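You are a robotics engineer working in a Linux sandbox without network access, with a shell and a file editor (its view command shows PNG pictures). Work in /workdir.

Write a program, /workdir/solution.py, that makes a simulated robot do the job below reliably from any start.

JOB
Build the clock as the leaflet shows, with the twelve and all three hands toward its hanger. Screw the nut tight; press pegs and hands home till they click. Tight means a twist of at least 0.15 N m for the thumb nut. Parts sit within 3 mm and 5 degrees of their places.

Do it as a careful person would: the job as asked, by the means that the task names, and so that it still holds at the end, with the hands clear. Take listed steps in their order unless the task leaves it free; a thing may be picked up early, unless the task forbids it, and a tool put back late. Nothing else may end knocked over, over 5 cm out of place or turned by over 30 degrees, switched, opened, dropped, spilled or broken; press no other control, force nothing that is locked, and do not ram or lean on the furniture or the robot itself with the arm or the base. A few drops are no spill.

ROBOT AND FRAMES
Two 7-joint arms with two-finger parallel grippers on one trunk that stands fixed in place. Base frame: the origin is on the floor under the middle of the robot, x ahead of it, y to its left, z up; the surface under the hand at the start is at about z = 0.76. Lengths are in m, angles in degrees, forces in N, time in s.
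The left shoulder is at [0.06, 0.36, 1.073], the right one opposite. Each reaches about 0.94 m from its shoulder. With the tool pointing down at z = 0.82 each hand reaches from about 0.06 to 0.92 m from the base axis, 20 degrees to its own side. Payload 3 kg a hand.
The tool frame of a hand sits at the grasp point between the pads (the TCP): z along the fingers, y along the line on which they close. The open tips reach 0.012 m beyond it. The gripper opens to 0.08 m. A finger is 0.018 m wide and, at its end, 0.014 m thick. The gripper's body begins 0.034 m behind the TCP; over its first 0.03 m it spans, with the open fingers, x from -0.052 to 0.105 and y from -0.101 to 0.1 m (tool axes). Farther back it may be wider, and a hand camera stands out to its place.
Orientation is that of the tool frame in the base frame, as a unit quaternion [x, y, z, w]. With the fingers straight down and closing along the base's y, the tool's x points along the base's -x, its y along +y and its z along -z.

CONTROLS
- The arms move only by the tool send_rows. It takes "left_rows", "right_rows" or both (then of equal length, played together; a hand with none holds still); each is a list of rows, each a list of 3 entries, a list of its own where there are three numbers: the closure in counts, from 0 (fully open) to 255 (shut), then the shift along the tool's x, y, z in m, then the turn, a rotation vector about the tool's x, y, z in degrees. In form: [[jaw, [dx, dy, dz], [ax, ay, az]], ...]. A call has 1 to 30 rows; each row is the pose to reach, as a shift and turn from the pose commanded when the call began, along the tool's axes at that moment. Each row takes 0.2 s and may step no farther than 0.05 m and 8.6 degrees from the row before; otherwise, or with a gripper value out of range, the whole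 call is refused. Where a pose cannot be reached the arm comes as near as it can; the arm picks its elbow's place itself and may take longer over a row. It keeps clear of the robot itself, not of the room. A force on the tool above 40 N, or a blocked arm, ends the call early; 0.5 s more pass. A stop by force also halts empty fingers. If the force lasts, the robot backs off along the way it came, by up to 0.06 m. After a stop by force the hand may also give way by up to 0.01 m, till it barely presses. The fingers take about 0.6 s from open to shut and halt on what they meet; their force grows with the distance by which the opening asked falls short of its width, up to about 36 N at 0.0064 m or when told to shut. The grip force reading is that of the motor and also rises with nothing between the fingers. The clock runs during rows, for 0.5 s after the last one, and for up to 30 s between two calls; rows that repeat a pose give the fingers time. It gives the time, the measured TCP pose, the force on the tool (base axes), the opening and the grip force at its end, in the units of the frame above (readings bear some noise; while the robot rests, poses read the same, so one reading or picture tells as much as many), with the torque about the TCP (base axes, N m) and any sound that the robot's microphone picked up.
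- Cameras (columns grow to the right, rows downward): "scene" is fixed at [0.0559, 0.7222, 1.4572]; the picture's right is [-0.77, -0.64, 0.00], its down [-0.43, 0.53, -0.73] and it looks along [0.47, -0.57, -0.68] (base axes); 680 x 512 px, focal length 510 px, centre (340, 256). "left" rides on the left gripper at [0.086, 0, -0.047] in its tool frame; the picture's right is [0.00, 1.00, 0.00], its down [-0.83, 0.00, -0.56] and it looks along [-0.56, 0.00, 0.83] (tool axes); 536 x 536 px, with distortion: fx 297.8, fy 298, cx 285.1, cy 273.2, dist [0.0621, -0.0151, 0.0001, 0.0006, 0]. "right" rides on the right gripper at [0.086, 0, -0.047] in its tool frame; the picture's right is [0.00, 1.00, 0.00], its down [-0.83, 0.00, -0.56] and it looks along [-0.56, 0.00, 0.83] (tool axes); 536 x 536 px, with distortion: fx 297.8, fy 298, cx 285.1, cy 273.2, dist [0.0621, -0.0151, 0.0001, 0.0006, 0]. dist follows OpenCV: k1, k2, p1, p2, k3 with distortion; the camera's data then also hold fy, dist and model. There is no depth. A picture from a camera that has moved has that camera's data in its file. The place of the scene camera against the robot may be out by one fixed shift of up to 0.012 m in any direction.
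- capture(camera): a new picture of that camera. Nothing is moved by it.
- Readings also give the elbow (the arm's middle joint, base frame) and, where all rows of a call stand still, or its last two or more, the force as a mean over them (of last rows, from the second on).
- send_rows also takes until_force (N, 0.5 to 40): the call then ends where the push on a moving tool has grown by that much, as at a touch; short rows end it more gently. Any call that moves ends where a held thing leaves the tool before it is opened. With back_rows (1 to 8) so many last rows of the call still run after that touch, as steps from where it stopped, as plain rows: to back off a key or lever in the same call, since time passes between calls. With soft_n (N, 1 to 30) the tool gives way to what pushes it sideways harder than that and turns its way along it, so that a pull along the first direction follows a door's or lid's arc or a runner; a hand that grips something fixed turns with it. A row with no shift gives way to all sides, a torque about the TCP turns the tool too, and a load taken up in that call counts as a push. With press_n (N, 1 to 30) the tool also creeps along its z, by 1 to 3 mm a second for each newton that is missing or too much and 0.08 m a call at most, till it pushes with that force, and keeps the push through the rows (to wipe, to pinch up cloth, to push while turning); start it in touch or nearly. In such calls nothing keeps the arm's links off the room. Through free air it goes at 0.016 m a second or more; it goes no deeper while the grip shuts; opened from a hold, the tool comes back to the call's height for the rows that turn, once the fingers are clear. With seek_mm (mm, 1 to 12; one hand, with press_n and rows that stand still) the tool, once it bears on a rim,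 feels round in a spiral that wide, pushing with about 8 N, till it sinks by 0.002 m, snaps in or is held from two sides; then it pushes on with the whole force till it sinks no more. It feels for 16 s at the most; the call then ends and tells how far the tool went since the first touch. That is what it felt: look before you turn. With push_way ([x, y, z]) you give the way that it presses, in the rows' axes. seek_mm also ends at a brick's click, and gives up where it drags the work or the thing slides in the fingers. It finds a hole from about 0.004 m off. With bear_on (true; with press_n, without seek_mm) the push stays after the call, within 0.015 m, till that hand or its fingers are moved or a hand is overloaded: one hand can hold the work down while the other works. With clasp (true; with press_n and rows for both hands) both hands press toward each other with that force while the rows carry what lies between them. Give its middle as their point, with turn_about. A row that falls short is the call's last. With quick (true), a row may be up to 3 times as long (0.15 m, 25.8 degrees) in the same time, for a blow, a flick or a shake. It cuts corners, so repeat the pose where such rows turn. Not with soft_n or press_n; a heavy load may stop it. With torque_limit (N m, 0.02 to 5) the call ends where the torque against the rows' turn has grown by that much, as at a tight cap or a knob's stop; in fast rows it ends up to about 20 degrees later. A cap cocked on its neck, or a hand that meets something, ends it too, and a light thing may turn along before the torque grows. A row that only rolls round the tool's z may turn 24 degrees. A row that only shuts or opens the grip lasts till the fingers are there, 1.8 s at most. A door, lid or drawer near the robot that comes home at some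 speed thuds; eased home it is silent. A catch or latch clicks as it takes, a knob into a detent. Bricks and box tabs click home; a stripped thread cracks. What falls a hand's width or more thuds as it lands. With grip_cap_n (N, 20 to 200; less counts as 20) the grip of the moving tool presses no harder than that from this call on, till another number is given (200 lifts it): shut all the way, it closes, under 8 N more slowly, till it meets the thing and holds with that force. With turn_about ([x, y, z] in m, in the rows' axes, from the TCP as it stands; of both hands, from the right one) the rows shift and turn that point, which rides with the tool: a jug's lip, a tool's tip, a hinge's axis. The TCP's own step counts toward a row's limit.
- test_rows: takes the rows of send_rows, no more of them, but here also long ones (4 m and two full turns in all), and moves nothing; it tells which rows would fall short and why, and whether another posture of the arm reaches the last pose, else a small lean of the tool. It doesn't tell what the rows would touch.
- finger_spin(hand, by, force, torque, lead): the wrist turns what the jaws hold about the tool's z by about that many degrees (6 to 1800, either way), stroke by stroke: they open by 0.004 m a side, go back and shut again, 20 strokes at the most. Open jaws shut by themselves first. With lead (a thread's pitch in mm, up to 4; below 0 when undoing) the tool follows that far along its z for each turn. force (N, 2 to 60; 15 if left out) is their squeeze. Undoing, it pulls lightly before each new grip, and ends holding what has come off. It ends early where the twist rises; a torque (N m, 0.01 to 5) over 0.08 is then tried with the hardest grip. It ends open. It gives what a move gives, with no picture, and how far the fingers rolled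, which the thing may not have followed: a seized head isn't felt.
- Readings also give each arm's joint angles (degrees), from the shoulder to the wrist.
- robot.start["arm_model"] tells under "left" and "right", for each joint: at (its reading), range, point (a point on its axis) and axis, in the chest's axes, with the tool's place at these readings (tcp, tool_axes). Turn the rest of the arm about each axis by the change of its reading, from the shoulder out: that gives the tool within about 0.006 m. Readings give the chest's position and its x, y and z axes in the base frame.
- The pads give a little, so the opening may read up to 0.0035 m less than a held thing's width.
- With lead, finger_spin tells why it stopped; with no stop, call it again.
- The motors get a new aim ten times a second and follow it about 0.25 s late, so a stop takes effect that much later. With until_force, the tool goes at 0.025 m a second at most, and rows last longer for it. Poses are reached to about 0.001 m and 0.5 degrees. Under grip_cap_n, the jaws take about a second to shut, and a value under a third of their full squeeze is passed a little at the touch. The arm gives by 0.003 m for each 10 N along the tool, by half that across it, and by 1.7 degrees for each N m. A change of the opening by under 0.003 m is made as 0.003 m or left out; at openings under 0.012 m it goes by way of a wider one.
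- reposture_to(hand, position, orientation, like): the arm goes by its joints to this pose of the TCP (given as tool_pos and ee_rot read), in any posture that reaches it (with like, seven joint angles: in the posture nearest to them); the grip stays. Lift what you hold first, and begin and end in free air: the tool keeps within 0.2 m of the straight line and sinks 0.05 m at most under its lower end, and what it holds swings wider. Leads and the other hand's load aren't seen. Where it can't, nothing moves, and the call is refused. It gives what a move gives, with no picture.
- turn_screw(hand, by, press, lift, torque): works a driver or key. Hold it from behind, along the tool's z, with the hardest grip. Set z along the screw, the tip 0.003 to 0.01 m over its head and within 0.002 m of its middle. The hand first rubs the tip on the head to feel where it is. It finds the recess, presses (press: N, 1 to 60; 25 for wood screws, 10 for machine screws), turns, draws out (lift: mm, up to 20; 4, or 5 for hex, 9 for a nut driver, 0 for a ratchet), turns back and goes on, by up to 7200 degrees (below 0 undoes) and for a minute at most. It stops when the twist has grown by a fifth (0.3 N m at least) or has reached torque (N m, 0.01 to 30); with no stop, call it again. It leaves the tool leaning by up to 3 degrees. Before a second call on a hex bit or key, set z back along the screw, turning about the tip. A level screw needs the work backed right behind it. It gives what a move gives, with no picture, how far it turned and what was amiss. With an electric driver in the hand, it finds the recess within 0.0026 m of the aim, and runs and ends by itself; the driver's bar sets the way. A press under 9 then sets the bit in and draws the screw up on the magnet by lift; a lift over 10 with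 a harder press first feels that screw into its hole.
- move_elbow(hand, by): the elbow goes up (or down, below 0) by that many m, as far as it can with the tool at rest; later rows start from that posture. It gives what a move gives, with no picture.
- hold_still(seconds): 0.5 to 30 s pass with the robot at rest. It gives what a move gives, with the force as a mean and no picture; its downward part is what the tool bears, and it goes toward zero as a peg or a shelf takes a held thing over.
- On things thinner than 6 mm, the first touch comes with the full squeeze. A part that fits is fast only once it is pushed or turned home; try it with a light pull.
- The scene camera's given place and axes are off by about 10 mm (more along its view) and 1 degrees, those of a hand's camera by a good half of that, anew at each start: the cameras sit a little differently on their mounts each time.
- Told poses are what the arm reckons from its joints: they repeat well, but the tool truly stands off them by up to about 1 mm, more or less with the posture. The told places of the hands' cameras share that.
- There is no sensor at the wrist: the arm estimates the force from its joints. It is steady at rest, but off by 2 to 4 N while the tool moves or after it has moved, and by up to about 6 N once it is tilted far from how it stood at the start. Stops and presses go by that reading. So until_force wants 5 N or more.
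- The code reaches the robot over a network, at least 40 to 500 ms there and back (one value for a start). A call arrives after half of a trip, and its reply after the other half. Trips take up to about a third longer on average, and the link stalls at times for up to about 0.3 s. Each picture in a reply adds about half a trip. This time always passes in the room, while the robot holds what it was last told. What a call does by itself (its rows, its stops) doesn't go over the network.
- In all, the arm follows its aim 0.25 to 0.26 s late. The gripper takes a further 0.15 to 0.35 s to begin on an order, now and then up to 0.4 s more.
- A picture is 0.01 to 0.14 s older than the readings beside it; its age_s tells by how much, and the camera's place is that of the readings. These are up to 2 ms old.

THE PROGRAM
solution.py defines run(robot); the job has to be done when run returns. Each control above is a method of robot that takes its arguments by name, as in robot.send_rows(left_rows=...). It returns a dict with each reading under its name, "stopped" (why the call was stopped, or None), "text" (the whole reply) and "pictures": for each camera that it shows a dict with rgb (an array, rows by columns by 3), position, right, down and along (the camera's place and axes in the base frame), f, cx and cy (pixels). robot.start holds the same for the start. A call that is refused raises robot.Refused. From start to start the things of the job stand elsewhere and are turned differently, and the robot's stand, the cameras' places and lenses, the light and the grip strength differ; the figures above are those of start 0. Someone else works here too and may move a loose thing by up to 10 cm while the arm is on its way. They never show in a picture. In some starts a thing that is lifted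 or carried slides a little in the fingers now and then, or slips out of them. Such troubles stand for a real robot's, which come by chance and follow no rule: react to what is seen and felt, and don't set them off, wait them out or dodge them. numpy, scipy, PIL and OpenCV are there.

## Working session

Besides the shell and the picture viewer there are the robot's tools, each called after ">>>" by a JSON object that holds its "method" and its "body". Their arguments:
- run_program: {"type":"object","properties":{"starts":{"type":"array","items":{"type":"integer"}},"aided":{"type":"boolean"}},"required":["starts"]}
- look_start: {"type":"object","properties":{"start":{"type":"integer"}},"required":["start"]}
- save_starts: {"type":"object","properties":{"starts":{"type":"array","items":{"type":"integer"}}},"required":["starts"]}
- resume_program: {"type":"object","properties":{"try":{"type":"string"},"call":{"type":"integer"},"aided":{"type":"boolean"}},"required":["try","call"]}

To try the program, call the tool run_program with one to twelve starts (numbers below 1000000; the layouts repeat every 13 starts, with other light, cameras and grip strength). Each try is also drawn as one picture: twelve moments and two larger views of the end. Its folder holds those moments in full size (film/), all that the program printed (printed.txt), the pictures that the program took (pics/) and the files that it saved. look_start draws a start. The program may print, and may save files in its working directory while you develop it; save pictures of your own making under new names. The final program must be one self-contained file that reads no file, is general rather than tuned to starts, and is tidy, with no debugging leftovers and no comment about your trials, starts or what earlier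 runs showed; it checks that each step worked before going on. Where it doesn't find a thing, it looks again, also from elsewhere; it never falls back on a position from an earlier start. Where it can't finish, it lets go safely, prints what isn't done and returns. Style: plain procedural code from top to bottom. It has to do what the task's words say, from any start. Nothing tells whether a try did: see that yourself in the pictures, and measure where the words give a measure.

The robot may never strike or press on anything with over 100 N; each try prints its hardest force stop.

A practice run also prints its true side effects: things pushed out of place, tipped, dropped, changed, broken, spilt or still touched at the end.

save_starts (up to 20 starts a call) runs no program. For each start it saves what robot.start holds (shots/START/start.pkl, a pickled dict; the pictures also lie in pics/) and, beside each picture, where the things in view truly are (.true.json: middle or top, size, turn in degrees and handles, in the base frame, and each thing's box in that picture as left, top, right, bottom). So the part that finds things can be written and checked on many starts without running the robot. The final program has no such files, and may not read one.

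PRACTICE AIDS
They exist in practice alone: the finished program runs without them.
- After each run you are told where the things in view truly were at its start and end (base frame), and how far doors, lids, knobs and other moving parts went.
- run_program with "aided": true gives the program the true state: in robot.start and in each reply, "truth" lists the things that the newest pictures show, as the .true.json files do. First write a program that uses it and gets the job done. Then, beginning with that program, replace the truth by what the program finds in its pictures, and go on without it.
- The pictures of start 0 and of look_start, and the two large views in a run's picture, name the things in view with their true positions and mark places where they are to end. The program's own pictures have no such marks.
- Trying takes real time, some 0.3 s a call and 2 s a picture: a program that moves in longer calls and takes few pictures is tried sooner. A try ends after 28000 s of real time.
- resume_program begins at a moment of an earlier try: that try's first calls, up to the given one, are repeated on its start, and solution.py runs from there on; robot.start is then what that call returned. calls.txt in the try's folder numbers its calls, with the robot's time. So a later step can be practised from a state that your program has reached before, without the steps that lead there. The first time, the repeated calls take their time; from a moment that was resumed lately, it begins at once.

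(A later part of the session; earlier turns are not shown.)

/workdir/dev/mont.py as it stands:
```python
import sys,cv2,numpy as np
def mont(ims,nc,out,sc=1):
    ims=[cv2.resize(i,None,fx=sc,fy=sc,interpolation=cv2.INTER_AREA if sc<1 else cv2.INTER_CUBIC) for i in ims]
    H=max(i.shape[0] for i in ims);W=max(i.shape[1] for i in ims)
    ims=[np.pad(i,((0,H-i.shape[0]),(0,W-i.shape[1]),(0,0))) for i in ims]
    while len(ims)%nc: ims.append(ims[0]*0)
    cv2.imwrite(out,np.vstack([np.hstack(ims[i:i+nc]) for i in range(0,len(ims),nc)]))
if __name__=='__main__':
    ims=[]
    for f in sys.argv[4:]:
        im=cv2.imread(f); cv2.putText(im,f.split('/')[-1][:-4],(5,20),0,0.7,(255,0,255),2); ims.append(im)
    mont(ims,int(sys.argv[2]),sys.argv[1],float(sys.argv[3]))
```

```bash
cd /workdir/dev; cat src/g_steps.py
```

```text
# ---------------------------------------------------------------- parts that go on the shaft

LOWEST_OVER_SHAFT = 0.052       # lower than this, the TCP brings the palm onto the shaft's tip
PRESS, NUT_TORQUE, THREAD_PITCH = 22, 0.22, 0.75


def views_of_clock(arm):
    """A slanting and a steep picture of the shaft by an empty hand, which stays over it."""
    over = at_height(board['shaft'], SHAFT_TOP + 0.035)
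    present = heading(-arms[arm]['aim'][:, 0])
    slanting = look_from(arm, [(over, attitude(present + extra)) for extra in (0, 30, -30, 60, -60, 90, -90, 180)])
    if not slanting:
        raise Setback(f'the {arm} hand cannot look at the clock')
    move(arm, over - arms[arm]['aim'] @ [0.05, 0, 0.03])
    return [slanting, look(arm)]


def darker_disc(view, centre):
    """How sharply the rubber washer's rim shows round a point, black on black as it is."""
    ways = np.array([turn(Z, bearing) @ X for bearing in range(0, 360, 6)])
    colours, _ = sample(view, centre + ways[:, None] * np.array([[0.0075], [0.011], [0.015], [0.0185]]))
    steps = np.diff(np.log(colours.sum(-1) + 10))
    return np.median(steps[:, 1] - (steps[:, 0] + steps[:, 2]) / 2)


def seen_on_shaft(name, views):
    """The pose in which a part sits on the shaft, home or not; None if it is not there."""
    kind, shaft = KINDS[name], board['shaft']
    if name == 'dial':
        pose = measure_dial(views, shaft + DIAL_FACE * Z, heading(board['hanger']))
        return pose if pose and norm(level(pose[0] - shaft)) < 0.005 else None
    if name == 'rubber washer':
        centre = shaft + SEATS[name] * Z
        return (centre, np.eye(3)) if sum(darker_disc(view, centre) for view in views) > 0.07 else None
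    shape, pointer = kind['shape'], name in POINTERS
    fits = []
    for step in (0.001, 0.0005):
        patches = [make_patch(view, shaft + SEATS[name] * Z, kind['colour'], reach_of(shape) + 0.02, step)
                   for view in views]
        for patch in patches:
            if not pointer:
                screen_off(patch, [lathe((4, 47), (4, 59), (2, 83))], shaft, np.eye(3))
            for other in POINTERS[:POINTERS.index(name)] if pointer else ():
                if KINDS[other]['colour'] == kind['colour']:
                    screen_off(patch, KINDS[other]['shape'], *board['fitted'][other])
        starts = fits or [(shaft + height * Z, turn(Z, yaw)) for yaw in range(0, 360, 4 if pointer else 360)
                          for height in np.arange(SEATS[name], SEATS[name] + 0.017, 0.004)]
        start = min(starts, key=lambda pose: np.sum(mismatch(patches, shape, *pose) ** 2))
        fits = [fit_pose(patches, shape, *start, [0.0003, 0.0003, 0.005, 2, 2, 10 * pointer])[:2]]
    high_enough = height_of(fits[0][0]) > SEATS[name] - 0.0035
    return fits[0] if high_enough and overlap(patches, shape, *fits[0]) > 0.5 else None


def see_held_dial(view):
    load = arms[view['arm']]['load']
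    face = view['at'] + view['axes'] @ load['at'] - 0.005 * Z
    twelve = heading(view['axes'] @ load['axes'][:, 0])
    for tolerance in (0.016, 0.003):
        face, twelve, _, count = fit_holes([view], DIAL_HOLES, face, twelve, [0.002, 0.001, 0.001, 10], tolerance)
    if count >= 3:
        load.update(at=view['axes'].T @ (face + 0.005 * Z - view['at']), axes=view['axes'].T @ turn(Z, twelve))


def load_height(arm):
    return height_of(arms[arm]['at'] + arms[arm]['axes'] @ arms[arm]['load']['at'])


def feel_in(arm, force, width):
    """Press down and feel round for the hole."""
    check_load(arm, stand(arm, 3, press_n=force, seek_mm=width))


def hold_over_shaft(arm, gap):
    """Bring the load this far over the shaft's tip; the dial and the hands face the hanger."""
    load, axes = arms[arm]['load'], arms[arm]['aim']
    if load['kind'] == 'dial' or load['kind'] in POINTERS:
        axes = turn(Z, heading(board['hanger']) - heading(axes @ load['axes'][:, 0])) @ axes
    underside = np.concatenate(KINDS[load['kind']]['shape'])[:, 2].min()
    at = at_height(board['shaft'], SHAFT_TOP + gap - underside) - axes @ load['at']
    carry(arm, at, axes=axes, step=0.01 + gap)


def lower_onto_shaft(arm, height):
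    """Thread the load on the shaft and bring its middle down to about this height."""
    load = arms[arm]['load']
    name = load['kind']
    plan = plan_placing(arm, load, board['shaft'])
    if not plan:
        raise Setback(f'the {arm} hand cannot bring the {name} to the shaft')
    axes = plan[0]
    travel(arm, plan[1], axes)
    near = look(arm)
    if name == 'dial':
        see_held_dial(near)
    else:
        see_load(near)
        carry(arm, arms[arm]['at'] - axes @ [0.045, 0, 0.01])
        views = [near, look(arm)]
        if not (locate_shaft(views) or locate_shaft(views, 0.015)):
            raise Setback('the shaft is not where it was')
    hold_over_shaft(arm, 0.02)
    if name in POINTERS:
        see_load(look(arm))
    hold_over_shaft(arm, 0.003)
    offset = arms[arm]['aim'] @ load['at']
    height = max(height, LOWEST_OVER_SHAFT + offset[2])
    if name == 'brass washer':
        height = max(height, DIAL_HUB_TOP + FINGER_TIP + 0.0015 + offset[2])
    for _ in range(3):
        carry(arm, at_height(arms[arm]['at'], height - offset[2]), step=0.003, until_force=6)
        if load_height(arm) < height + 0.003:
            return
        if name == 'dial' or name in POINTERS:
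            feel_in(arm, 9, 2)
        else:
            nudge(arm)
    if load_height(arm) > height + 0.003:
        raise Setback(f'the {name} does not go down the shaft')


def nudge(arm):
    """Work a washer or the nut past a step of the shaft, on which it rests off centre."""
    start = arms[arm]['at']
    for yaw in (0, 180, 90, 270):
        aside = start + turn(Z, yaw) @ arms[arm]['aim'][:, 0] * 0.0012
        carry(arm, aside + 0.002 * Z)
        if not carry(arm, aside - 0.004 * Z, step=0.002, until_force=6)['stopped']:
            return


def leave_shaft(arm):
    let_go(arm, float(reading(arm, 'finger_gap')) + 0.014)
    move(arm, at_height(arms[arm]['at'], SHAFT_TOP + 0.035), step=0.02)


def inspect_shaft(name, arm):
    """Look at the clock. Returns the part's pose on the shaft, or None."""
    views = views_of_clock(arm)
    if KINDS[name]['colour'] != 'gold':
        locate_shaft(views)
    return seen_on_shaft(name, views)


def find_on_shaft(name, arm):
    pose = inspect_shaft(name, arm)
    if not pose:
        raise Setback(f'the {name} is not on the shaft')
    return pose


def bring_to_shaft(name, height, again):
    """Fetch a part and thread it on, unless it has landed there before. Returns the arm."""
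    if again:
        arm = board['last arm']
        if inspect_shaft(name, arm):
            return arm
    arm = board['last arm'] = fetch(name, board['shaft'])
    lower_onto_shaft(arm, height)
    return arm


def close_on_shaft(arm, at, opening, yaws):
    """Bring the open fingers down round a part on the shaft, to a TCP position."""
    present = heading(-arms[arm]['aim'][:, 0])
    over = at_height(at, SHAFT_TOP + 0.03)
    set_opening(arm, opening)
    if not look_from(arm, [(over, attitude(yaw)) for yaw in sorted(yaws, key=lambda yaw: abs(wrap(yaw - present)))]):
        raise Setback(f'the {arm} hand cannot reach the shaft')
    move(arm, over)
    move(arm, at, step=0.004, until_force=TOUCH)


def press_from_above(arm, top, opening, yaws):
    """Push a part home with the finger tips. Returns whether it clicked."""
    clicks = robot_state['clicks']
    close_on_shaft(arm, top + (FINGER_TIP - 0.001) * Z, opening, yaws)
    if robot_state['clicks'] == clicks:
        stand(arm, 8, press_n=PRESS + 6)
    move(arm, at_height(arms[arm]['at'], SHAFT_TOP + 0.035), step=0.02)
    return robot_state['clicks'] > clicks


def turn_to_hanger(arm, name, pose):
    """Grip the dial or a hand that sits loose on the shaft and turn it toward the hanger."""
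    at, axes = pose
    error = wrap(heading(board['hanger']) - heading(axes[:, 0]))
    yaws = range(0, 360, 15) if name == 'dial' else heading(axes[:, 0]) + np.array([22.5, -22.5, 157.5, -157.5])
    grip = at_height(board['shaft'], height_of(at) + 0.011)
    yaws = [yaw for yaw in yaws if posture_for(arm, grip, attitude(yaw + error)) is not None]
    close_on_shaft(arm, grip, KINDS[name]['width'] + 0.012, yaws)
    if fingers_close_on(arm, KINDS[name]['width']):
        move(arm, arms[arm]['at'], turn(Z, error) @ arms[arm]['aim'], torque_limit=0.3)
    leave_shaft(arm)


def off_hanger(pose):
    return abs(wrap(heading(pose[1][:, 0]) - heading(board['hanger'])))


def fit_washer(name, again):
    arm = bring_to_shaft(name, SEATS[name] + 0.003, again)
    if arms[arm]['load']:
        leave_shaft(arm)
    board['fitted'][name] = find_on_shaft(name, arm)


def fit_dial(name, again):
    arm = bring_to_shaft(name, SEATS[name] - 0.0005, again)
    if arms[arm]['load']:
        leave_shaft(arm)
    for _ in range(4):
        pose = seen_on_shaft(name, views_of_clock(arm))
        if not pose:
            raise Setback('the dial is not on the shaft')
        if height_of(pose[0]) > SEATS[name] + 0.002:
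            press_from_above(arm, pose[0] + 0.005 * Z, 0.016, range(0, 360, 30))
        elif off_hanger(pose) > 1.5:
            turn_to_hanger(arm, name, pose)
        else:
            board['fitted'][name] = pose
            board.update(face=pose[0] - 0.005 * Z, twelve=heading(pose[1][:, 0]))
            return
    raise Setback('the dial does not sit as it should')


def spin_tight(arm):
    """Spin the nut down its thread. Returns whether it came tight."""
    for _ in range(5):
        reply = call('finger_spin', hand=arm, by=1800, lead=THREAD_PITCH, torque=NUT_TORQUE)
        adopt_pose(arm)
        arms[arm]['aim'] = arms[arm]['axes']
        if 'torque asked' in (reply['stopped'] or ''):
            return True
        move(arm, at_height(board['shaft'], SEATS['nut'] + 0.0105), step=0.003, until_force=TOUCH)
    return False


def close_on_nut(arm, depth):
    """Bring the open fingers round the nut, with its middle this far beyond the TCP."""
    seen = height_of(find_on_shaft('nut', arm)[0])
    # Amid the other brass the nut looks a little higher than it is.
    at = at_height(board['shaft'], SEATS['nut'] if seen < THREAD_TOP + 0.002 else THREAD_TOP + 0.0045)
    close_on_shaft(arm, at + depth * Z, 0.036, range(0, 360, 15))
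    return at


def turn_nut_over(arm):
    """Lift a nut that does not bite off the shaft and lay it down the other way up."""
    nut, width = {'kind': 'nut', 'at': close_on_nut(arm, HALF_GRIP), 'axes': np.eye(3)}, KINDS['nut']['width']
    if not fingers_close_on(arm, width):
        raise Setback('the fingers did not close on the nut')
    arms[arm]['load'] = hold_of(nut, {'at': arms[arm]['at'], 'axes': arms[arm]['aim'], 'width': width})
    if carry(arm, at_height(arms[arm]['at'], SHAFT_TOP + 0.045), step=0.005, until_force=5)['stopped']:
        leave_shaft(arm)
        raise Setback('the nut does not come off')
    put_down(hand_over(arm))


def measure_clock(arm):
    """Look at the dial and the hanger together. Returns the dial's pose."""
    present = heading(-arms[arm]['aim'][:, 0])
    target = board['face'] + 0.03 * board['hanger']
    for distance, pitch in ((0.23, 25), (0.2, 10)):
        view = look_from(arm, [view_pose(target, distance, present + extra, pitch)
                               for extra in (0, 45, -45, 90, -90, 180)])
        pose = view and measure_dial([view], board['face'], board['twelve'])
        if pose:
            board['shaft'] = at_height(pose[0], 0)
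            board.update(face=at_height(pose[0], DIAL_FACE), twelve=heading(pose[1][:, 0]))
            if locate_hanger(view):
                return pose
    raise Setback('the dial and its hanger are not in sight')


def screw_nut(name, again):
    arm = bring_to_shaft(name, THREAD_TOP - 0.001, again)
    if not arms[arm]['load']:
        close_on_nut(arm, 0.009)
    arms[arm]['load'] = None
    tight = spin_tight(arm)
    leave_shaft(arm)
    if not tight:
        turn_nut_over(arm)
        raise Setback('the nut did not come tight')
    pose = find_on_shaft(name, arm)
    dial = measure_clock(arm)
    if off_hanger(dial) > 3.5:
        close_on_nut(arm, 0.009)
        call('finger_spin', hand=arm, by=-120, force=60)
        adopt_pose(arm)
        leave_shaft(arm)
        turn_to_hanger(arm, 'dial', dial)
        raise Setback('the dial turned with the nut')
    board['fitted'][name] = pose


def press_hand(name, again):
    clicks = board.setdefault(f'clicks before {name}', robot_state['clicks'])
    arm = bring_to_shaft(name, SEATS[name] + 0.001, again)
    load = arms[arm]['load']
    if load:
        if robot_state['clicks'] == clicks:
            check_load(arm, stand(arm, 8, press_n=PRESS))
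        leave_shaft(arm)
    for _ in range(4):
        pose = find_on_shaft(name, arm)
        if robot_state['clicks'] > clicks:
            board['fitted'][name] = pose
            if off_hanger(pose) > 5:
                print(f'The {name} is fast, but {off_hanger(pose):.0f} degrees off the hanger.')
            return
        if off_hanger(pose) > 2.5:
            turn_to_hanger(arm, name, pose)
        else:
            top = at_height(board['shaft'], SEATS[name] + KINDS[name]['height'] / 2)
            press_from_above(arm, top, 0 if name == 'second hand' else 0.008, range(0, 360, 30))
    raise Setback(f'the {name} does not click home')


# ---------------------------------------------------------------- the hour pegs

def track_dial(view):
    """Follow the dial by its open holes; the case has a little play between its chocks."""
    face, twelve = board['face'], board['twelve']
    open_holes = DIAL_HOLES[[hour % 12 for hour in range(1, 13) if hour not in board['pegs']]]
    for tolerance in (0.009, 0.002):
        face, twelve, _, count = fit_holes([view], open_holes, face, twelve, [0.003, 0.003, 0.00002, 1], tolerance)
    if count:
        board['shaft'] = board['shaft'] + level(face - board['face'])
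        board['hanger'] = turn(Z, twelve - board['twelve']) @ board['hanger']
        board['face'], board['twelve'] = face, twelve


def peg_stands(arm, hour):
    """Look whether a peg of the right colour stands upright in this hour's hole."""
    head = hole_at(hour) + 0.006 * Z
    present = heading(-arms[arm]['aim'][:, 0])
    view = look_from(arm, [view_pose(head, 0.15, present + extra, 25) for extra in (0, 45, -45, 90, -90, 180)])
    if not view:
        raise Setback(f'the {arm} hand cannot look at the hole of the {hour}')
    track_dial(view)
    head = hole_at(hour) + 0.006 * Z
    patches = [make_patch(view, head, KINDS[peg_kind(hour)]['colour'], 0.018, 0.0005)]
    at, axes, _ = fit_pose(patches, [PEG_CAP], head, np.eye(3), [0.003, 0.003, 0.002, 0, 0, 0])
    return overlap(patches, [PEG_CAP], at, axes) > 0.6 and norm(level(at - head)) < 0.0025


def tip_of_peg(arm):
    load = arms[arm]['load']
    return load['at'] - PEG_TIP * load['axes'][:, 2]


def touch_with_peg(arm, spot):
    """Set the held peg upright with its tip on a place of the dial. Returns how high the tool stands."""
    if height_of(arms[arm]['at']) < DIAL_FACE + 0.03:
        carry(arm, arms[arm]['at'] + 0.0045 * Z)
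        adopt_pose(arm)
    axes = align(arms[arm]['aim'] @ arms[arm]['load']['axes'][:, 2], Z) @ arms[arm]['aim']
    carry(arm, spot + 0.003 * Z - axes @ tip_of_peg(arm), axes=axes, step=0.015)
    press_peg(arm, 4, press_n=TOUCH, bear_on=True)
    return arms[arm]['at'][2]


def press_peg(arm, rows, **limits):
    check_load(arm, stand(arm, rows, push_way=(-arms[arm]['aim'][2]).tolist(), **limits))


def see_tip(view):
    """Measure how the peg stands in the fingers, while its tip is known to rest on the dial."""
    load = arms[view['arm']]['load']
    tip = view['at'] + view['axes'] @ tip_of_peg(view['arm'])
    if tip[2] > board['face'][2] + 0.004:
        raise Setback('something lies in the way of the peg')
    head = at_height(view['at'] + view['axes'] @ load['at'], height_of(board['face']) + PEG_TIP)
    frame = turn(Z, heading(view['axes'][:, 0]))
    shape = [piece + PEG_TIP * Z for piece in PEG]
    patches = [make_patch(view, head - 0.005 * Z, 'not white', 0.015, 0.0003)]
    # Only the stem and the shoulder stand clear against the dial.
    for layer in ('seen', 'mask'):
        patches[0][layer][55:] = 0
    fits = []
    for tilt in (-24, -12, 0, 12, 24):
        axes = turn(frame[:, 1], tilt) @ view['axes'] @ load['axes']
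        tip = at_height(head - PEG_TIP * axes[:, 2], height_of(board['face']))
        fits.append(fit_pose(patches, shape, tip, axes, [0.004, 0.0005, 0, 0, 10, 0], frame))
    tip, axes, _ = min(fits, key=lambda fit: fit[2])
    if overlap(patches, shape, tip, axes) > 0.7:
        load.update(at=view['axes'].T @ (tip + PEG_TIP * axes[:, 2] - view['at']), axes=view['axes'].T @ axes)


def insert_peg(arm, hour):
    """Set the tip down behind the hole, look at both, find the hole's mouth by touch and press."""
    load = arms[arm]['load']
    plan = plan_placing(arm, load, hole_at(hour) + 0.006 * Z)
    if not plan:
        raise Setback(f'the {arm} hand cannot bring the peg to the hole of the {hour}')
    axes, joints = plan
    travel(arm, joints, axes)
    view = look(arm)
    see_load(view)
    track_dial(view)
    for _ in range(3):
        beside = touch_with_peg(arm, hole_at(hour) - 0.011 * level(axes[:, 0]))
        view = look(arm)
        track_dial(view)
        see_tip(view)
        if angle_between(load['axes'][:, 2], -Z) > 18:
            raise Setback('the peg sits askew in the fingers')
        if angle_between(arms[arm]['aim'] @ load['axes'][:, 2], Z) < 4:
            break
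    hole = next((spot for spot in dark_spots(view, hole_at(hour), np.eye(3), 0.009)
                 if norm(spot - hole_at(hour)) < 0.002), hole_at(hour))
    if any(touch_with_peg(arm, hole + level(axes @ [x, y, 0]) / 1000) < beside - 0.0008
           for x, y in ((0, 0), (1.2, 0), (-1.2, 0), (0, 1.2), (0, -1.2), (2.4, 0), (-2.4, 0), (0, 0))):
        press_peg(arm, 8, press_n=PRESS)
    else:
        press_peg(arm, 3, press_n=PRESS, seek_mm=2)
    let_go(arm, 0.024)
    move(arm, at_height(arms[arm]['at'], DIAL_FACE + 0.055), step=0.025)


def set_peg(hour, again):
    name, hole = peg_kind(hour), hole_at(hour)
    clicks = board.setdefault(f'clicks before {hour}', robot_state['clicks'])
    if robot_state['clicks'] == clicks and not (again and peg_stands(board['last arm'], hour)):
        for part in [part for part in parts if part['kind'] != name and norm(part['at'] - hole) < 0.03]:
            set_aside(part)
        board['last arm'] = fetch(name, hole + 0.006 * Z)
        insert_peg(board['last arm'], hour)
    for _ in range(3):
        if robot_state['clicks'] > clicks:
            board['pegs'].append(hour)
            parts[:] = [part for part in parts if could_be_loose(part['at'])]
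            return
        if not peg_stands(board['last arm'], hour):
            raise Setback(f'the {name} does not stand in the hole of the {hour}')
        yaws = heading(hole - board['face']) + np.array([0, 180, 30, -30, 150, -150])
        press_from_above(board['last arm'], hole_at(hour) + 0.012 * Z, 0, yaws)
    raise Setback(f'the peg of the {hour} does not click')


def room_to_roll(part):
    """How far a peg on its side can roll before it goes over the front edge that it lies on."""
    x, _, height = to_board(part['at'])
    if 'peg' not in part['kind'] or height > TRAY_TOP:
        return np.inf
    edge = MAT_EDGE if height > 0.003 else TABLE_EDGE
    return (x - edge) / max(norm(part['axes'][1:, 2]), 0.3)


def secure_edge_pegs(_, again):
    """Lay the pegs that could roll off the table's front edge farther in."""
    for _ in range(4):
        part = min(parts, key=room_to_roll)
        if room_to_roll(part) > 0.008:
            return
        set_aside(part)


# ---------------------------------------------------------------- the job

ATTEMPTS = 8


def start_up(robot):
    start = robot.start
    robot_state.update(robot=robot, readings=dict(start), model=start['arm_model'], clicks=0,
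                       chest_at=np.array(start['chest position']), chest_axes=np.transpose(start['chest axes']))
    parts.clear()
    board.clear()
    board.update({'fitted': {}, 'pegs': [], 'failed grips': [], 'tried places': [], 'blocked': [],
                  'last arm': 'right'})
    for arm in ARMS:
        at, axes = tool_pose(arm)
        arms[arm] = {'at': at, 'axes': axes, 'aim': axes, 'jaw': 0, 'load': None,
                     'mount': axes.T @ told_axes(start['pictures'][arm]), 'calibration': np.zeros(6),
                     'offset': np.zeros(3), 'balance': np.ones(3, np.float32)}


def take_stock(_, again):
    """Find the board, set up both cameras, and find the clock and its loose parts."""
    find_board()
    for arm in ARMS:
        calibrate(arm)
    views = survey()
    near_shaft = sorted(views, key=lambda view: norm(camera_pose(view)[0] - board['shaft']))[:3]
    if not locate_shaft(near_shaft, 0.02):
        raise Setback('the shaft is not in sight')
    if not any(locate_hanger(view) for view in near_shaft):
        raise Setback('the hanger is not in sight')


def clear_hands():
    """Lift both hands off the work and lay down whatever they hold."""
    for arm in ARMS:
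        if 'at' in board and height_of(arms[arm]['at']) < SHAFT_TOP + 0.02:
            if not arms[arm]['load']:
                set_opening(arm, min(float(reading(arm, 'finger_gap')) + 0.008, FULL_OPENING))
            check_load(arm, back_off(arm, min(0.07, SHAFT_TOP + 0.03 - height_of(arms[arm]['at']))))
        if arms[arm]['load']:
            put_down(arm)


def draw_back(_, again):
    clear_hands()
    for arm in ARMS:
        if not any(step_aside(arm, rest) for rest in rest_postures(arm)):
            move(arm, arms[arm]['at'] + 0.1 * Z)


def attempt(step, subject):
    """Do a step; after a setback clear the hands, look everything over and try again."""
    for count in range(ATTEMPTS):
        try:
            if count:
                clear_hands()
            if count and step not in (take_stock, draw_back):
                survey()
            step(subject, count > 0)
            return True
        except (Setback, ArithmeticError, LookupError, TypeError, ValueError, cv2.error) as trouble:
            print(f'Setback: {trouble}.')
    return False


def run(robot):
    start_up(robot)
    steps = [('finding the parts', take_stock, None), ('securing the pegs at the edge', secure_edge_pegs, None),
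             ('rubber washer', fit_washer, 'rubber washer'), ('dial', fit_dial, 'dial'),
             ('brass washer', fit_washer, 'brass washer'), ('nut', screw_nut, 'nut')]
    steps += [(f'peg {hour}', set_peg, hour) for hour in (12, 3, 6, 9, 1, 2, 4, 5, 7, 8, 10, 11)]
    steps += [(name, press_hand, name) for name in POINTERS]
    while steps and attempt(*steps[0][1:]):
        steps.pop(0)
    attempt(draw_back, None)
    print('Not done: ' + ', '.join(step[0] for step in steps) + '.' if steps else 'The clock is built.')
```

```bash
cd /workdir/dev; cat t11.py; cat t27.py; cat off.py; cat ed.py; cat lg.sh; ls ../runs | tail -20
```

```text
exec(open('off.py').read())
import re
def centre(name,at,axes):
    if 'peg' in name: return at-0.0035*axes[:,2]
    if name in POINTERS: return at+axes[:,0]*{'hour hand':.0213,'minute hand':.0363,'second hand':.0388}[name]
    return at
res=[]
for run in sys.argv[1:]:
    for l in open(f'/workdir/runs/{run}/log.txt'):
        m=re.search(r'look_again v(\d+) \S+ (.*?) b(\[.*?\]) up(\S+) hd(\S+)(.*) n(\d+)$',l)
        if not m: continue
        n,k=int(m[1]),int(m[7]); vs=vs_(run,range(n-k+1,n+1)); spot=from_board(*np.array(eval(m[3]))/1000); spot=at_height(spot,ground_height(spot)+0.005)
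        p=identify(vs,KINDS[m[2]]['colour'],spot)
        if not p: print(run,n,'NONE',l[20:150]); continue
        c=centre(p['kind'],p['at'],p['axes']); T=[t for t in vs[-1]['truth'] if 'centre' in t]; t=min(T,key=lambda t:norm(c-t['centre']))
        tilt=np.degrees(np.arccos(np.clip(p['axes'][2,2],-1,1))); e=(c-t['centre'])*1000
        if 'peg' in p['kind']: res.append([k,*e])
        if abs(tilt-t['tilt'])>12 and 'peg' in p['kind'] or p['kind']!=m[2] or (norm(e)>2.6 and norm(e)<30) or abs(p['axes'][2,2]-float(m[4]))>0.2: print(run,n,k,p['kind'],'tilt %.0f true %s'%(tilt,t['tilt']),e.round(1),'q%.2f'%p['quality'],'| was',m[4],m[6][:22])
r=np.array(res); print(len(r),[ (k,np.median(r[r[:,0]==k,1:],0).round(2),r[r[:,0]==k,1:].std(0).round(2)) for k in (1,2)])
exec(open('off.py').read())
import re
def classes(views,name,spot):
    def in_sight(view): return sample(view, plane_points(spot, np.eye(3), 0.006, 0.003))[1].mean() > 0.7
    views = sorted(filter(in_sight, views), key=lambda view: norm(camera_pose(view)[0] - spot))[:3]
    if not views: return None
    uneven=len(grounds_near(spot))>1
    patches=loose_patches(views,spot,KINDS[name]['colour'],0.028,0.001); out={}
    poses=resting_poses(name,spot)
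    for cl in (90,134,180,0):
        P=[p for p in poses if abs(angle_between(p[2][:,2],Z)-cl)<2]; tried=[]; best=np.inf
        for pose in sorted(P,key=lambda pose: np.sum(mismatch(patches,*pose)**2)):
            if len(tried)<4 and all(norm(rotation_vector(pose[2]@o.T))>25 for o in tried):
                tried.append(pose[2]); best=min(best,fit_pose(patches,*pose,[0.01,0.01,0.004 if uneven else 0.001,1,1,30],rounds=5)[2])
        out[cl]=best
    return out
res=[]
for run in sys.argv[1:]:
    for l in open(f'/workdir/runs/{run}/log.txt'):
        m=re.search(r'survey v(\d+)',l); jobs=[]
        if m and int(m[1])<25:
            vs=vs_(run,range(int(m[1])-4,int(m[1])+1)); T={tuple(t['centre']):t for v in vs for t in v['truth'] if 'hour peg' in t['name']}
            jobs=[('far',vs,t) for t in T.values()]
        m=re.search(r'look_again v(\d+) \S+ (\w+ peg) b(\[.*?\]) up(\S+) hd(\S+)(.*) n(\d+)$',l)
        if m and int(m[7])<4:
            n,k=int(m[1]),int(m[7]); vs=vs_(run,range(n-k+1,n+1)); s=from_board(*np.array(eval(m[3]))/1000)
            jobs=[(f'n{min(k,2)}',vs,min([t for t in vs[-1]['truth'] if 'hour peg' in t['name']],key=lambda t:norm(s-t['centre'])))]
        for tag,vs,t in jobs:
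            if t['tilt']<10 : continue
            spot=np.array(t['centre']); spot=at_height(spot,ground_height(spot)+0.005)
            o=classes(vs,t['name'].replace('hour ',''),spot)
            if o: res.append((run,vs[-1]['n'],tag,t['tilt'],o))
pickle.dump(res,open('/tmp/t27.pkl','wb'))
for tag in ('far','n1','n2'):
    for cl in (134,180):
        r=np.array([x[4][cl]/x[4][90] for x in res if x[2]==tag and 80<x[3]<100 and np.isfinite(x[4][cl])]); print(tag,cl,len(r),np.percentile(r,[0,2,5,10,25,50]).round(2))
for x in res:
    if not 80<x[3]<100: print(x[:4],{k:round(v/x[4][90],2) for k,v in x[4].items()})
import glob,pickle,os,time,sys
from mont import mont
for f in sorted(glob.glob('/workdir/dev/src/*.py')): exec(compile(open(f).read(),f,'exec'))
np.set_printoptions(suppress=True,precision=4,linewidth=170)
def load(f): return pickle.load(open(f,'rb'))
class Fake:
    class Refused(Exception): pass
    def capture(s,camera): return {'pictures':{camera:s.pic},'text':''}
fake=Fake(); _st=load('/workdir/shots/0/start.pkl')
robot_state.update(clicks=0,robot=fake,readings=dict(_st),model=_st['arm_model'],chest_at=np.array(_st['chest position']),chest_axes=np.array(_st['chest axes']).T)
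for h in ARMS:
    M=tool_pose(h)[1].T@told_axes(_st['pictures'][h]); c=np.load(f'/tmp/c_{h}.npy')
    arms[h]={'mount':M,'calibration':np.r_[M@c[:3],np.degrees(M@c[3:])],'balance':np.ones(3,np.float32),'load':None,'offset':np.array([-.0004,-.0002,-.0022]) if h=='right' else np.array([0,0,.0006])}
arms['right']['calibration']=np.r_[np.array([2.17,-3.26,1.84])/1000,.1,.21,-.23]; arms['left']['calibration']=np.r_[np.array([-9.27,-2.97,9.95])/1000,-.32,-.14,.38]
board.update(at=np.array([.4797,-.125,.7685]),axes=np.eye(3))
def load_view(f,h):
    pic=load(f); fake.pic=pic; r=robot_state['readings']; r[h+'_tool_pos']=pic['tcp']; r[h+'_finger_gap']=pic.get('gap',0.08)
    v=look(h); v['truth']=pic.get('truth'); return v
def wb(v,box):
    r0,r1,c0,c1=box; m=np.median(v['rgb'][r0:r1,c0:c1].reshape(-1,3),0); arms[v['arm']]['balance']=(m[1]/m).astype(np.float32)
def overlay(view,centre,colour,half,step,shape=None,at=None,axes=None,z=3):
    p=make_patch(view,centre,colour,half,step)
    c,_=sample(view,plane_points(centre,np.c_[p['axes'][:,1],p['axes'][:,0]],half,step))
    im=cv2.resize(np.clip(c[...,::-1],0,255).astype(np.uint8),None,fx=z,fy=z,interpolation=cv2.INTER_CUBIC)
    def cont(m,col):
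        cs,_=cv2.findContours((cv2.resize(m.astype(np.float32),None,fx=z,fy=z)>0.5).astype(np.uint8),cv2.RETR_LIST,cv2.CHAIN_APPROX_NONE); cv2.drawContours(im,cs,-1,col,1)
    cont(p['mask'],(255,255,0))
    if shape is not None: cont(silhouette(p,shape,at,axes),(255,0,255))
    return im

def vload(f):
    """load a vNNN.pkl view of the debug build and restore the state"""
    d=load(f); rgb=cv2.imdecode(d['png'],1)[...,::-1]
    for h in ARMS: arms[h]=d['arms'][h]; robot_state['readings'][h+'_joint angles']=d['joints'][h]
    board.clear(); board.update(blocked=[]); board.update(d['board']); parts[:]=d['parts']
    v={k:d[k] for k in ('arm','at','axes','focal','centre','warp','gap','truth','n')}
    v['raw']=rgb; v['rgb']=cv2.GaussianBlur(rgb.astype(np.float32),(0,0),0.7); v['open']=beside_fingers(v)
    robot_state['readings'][v['arm']+'_finger_gap']=v['gap']
    return v
def vs_(run,ns): return [vload(f'/workdir/runs/{run}/v{n:03d}.pkl') for n in ns]
def show(items,out='/tmp/o.png',z=2,cols=4):
    """items: (view, centre, colour, half, step, part or None)"""
    ims=[]
    for v,c,col,half,step,p in items:
        im=overlay(v,c,col,half,step,*((KINDS[p['kind']]['shape'],p['at'],p['axes']) if p else ()),z=z); ims.append(cv2.resize(im,(330,330),interpolation=cv2.INTER_AREA))
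    while len(ims)%cols: ims.append(0*ims[0])
    cv2.imwrite(out,np.vstack([np.hstack(ims[i:i+cols]) for i in range(0,len(ims),cols)]))
def sub(p,a,b):
    p='/workdir/dev/src/'+p+'.py'; s=open(p).read(); assert s.count(a)==1,(p,s.count(a),a); open(p,'w').write(s.replace(a,b))
def setdef(p,name,text):
    """replace the top-level function `name` by text"""
    import re
    p='/workdir/dev/src/'+p+'.py'; s=open(p).read(); a=s.index(f'\ndef {name}(')+1
    m=re.search(r'\n\n\n(?=\S)',s[a:]); b=a+m.start() if m else len(s.rstrip('\n'))
    text=text.strip('\n')
    open(p,'w').write(s[:a]+text+s[b:] if text else s[:a]+s[b+3:])
#!/bin/bash
# lg.sh run from_call to_call [width] [exclude-regex]
awk -v a=$2 -v b=$3 '/^\[[0-9]+ /{n=substr($1,2)+0; if(n>=a&&n<=b)print}' /workdir/runs/$1/log.txt | sed -E 's/^\[([0-9]+) [0-9]+s [0-9]+w\]/\1/; s/ [0-9.]+c / /; s/ +/ /g; s/, /,/g; s/; the commanded pose now.*//; s/stopped in row ([0-9]+) \([a-z]+ hand\): the force on the tool changed by as much as was asked/TOUCH r\1/; s/send_rows //; s/.until_force.: /uf/' | grep -Ev "${5:-^$}" | cut -c1-${4:-150}
032_start118
032_start119
032_start120
032_start121
032_start122
032_start123
032_start124
033_start123
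034_start123
035_start122
036_start117
037_start125
037_start126
037_start127
037_start128
037_start129
037_start130
037_start135
037_start136
038_start130
```

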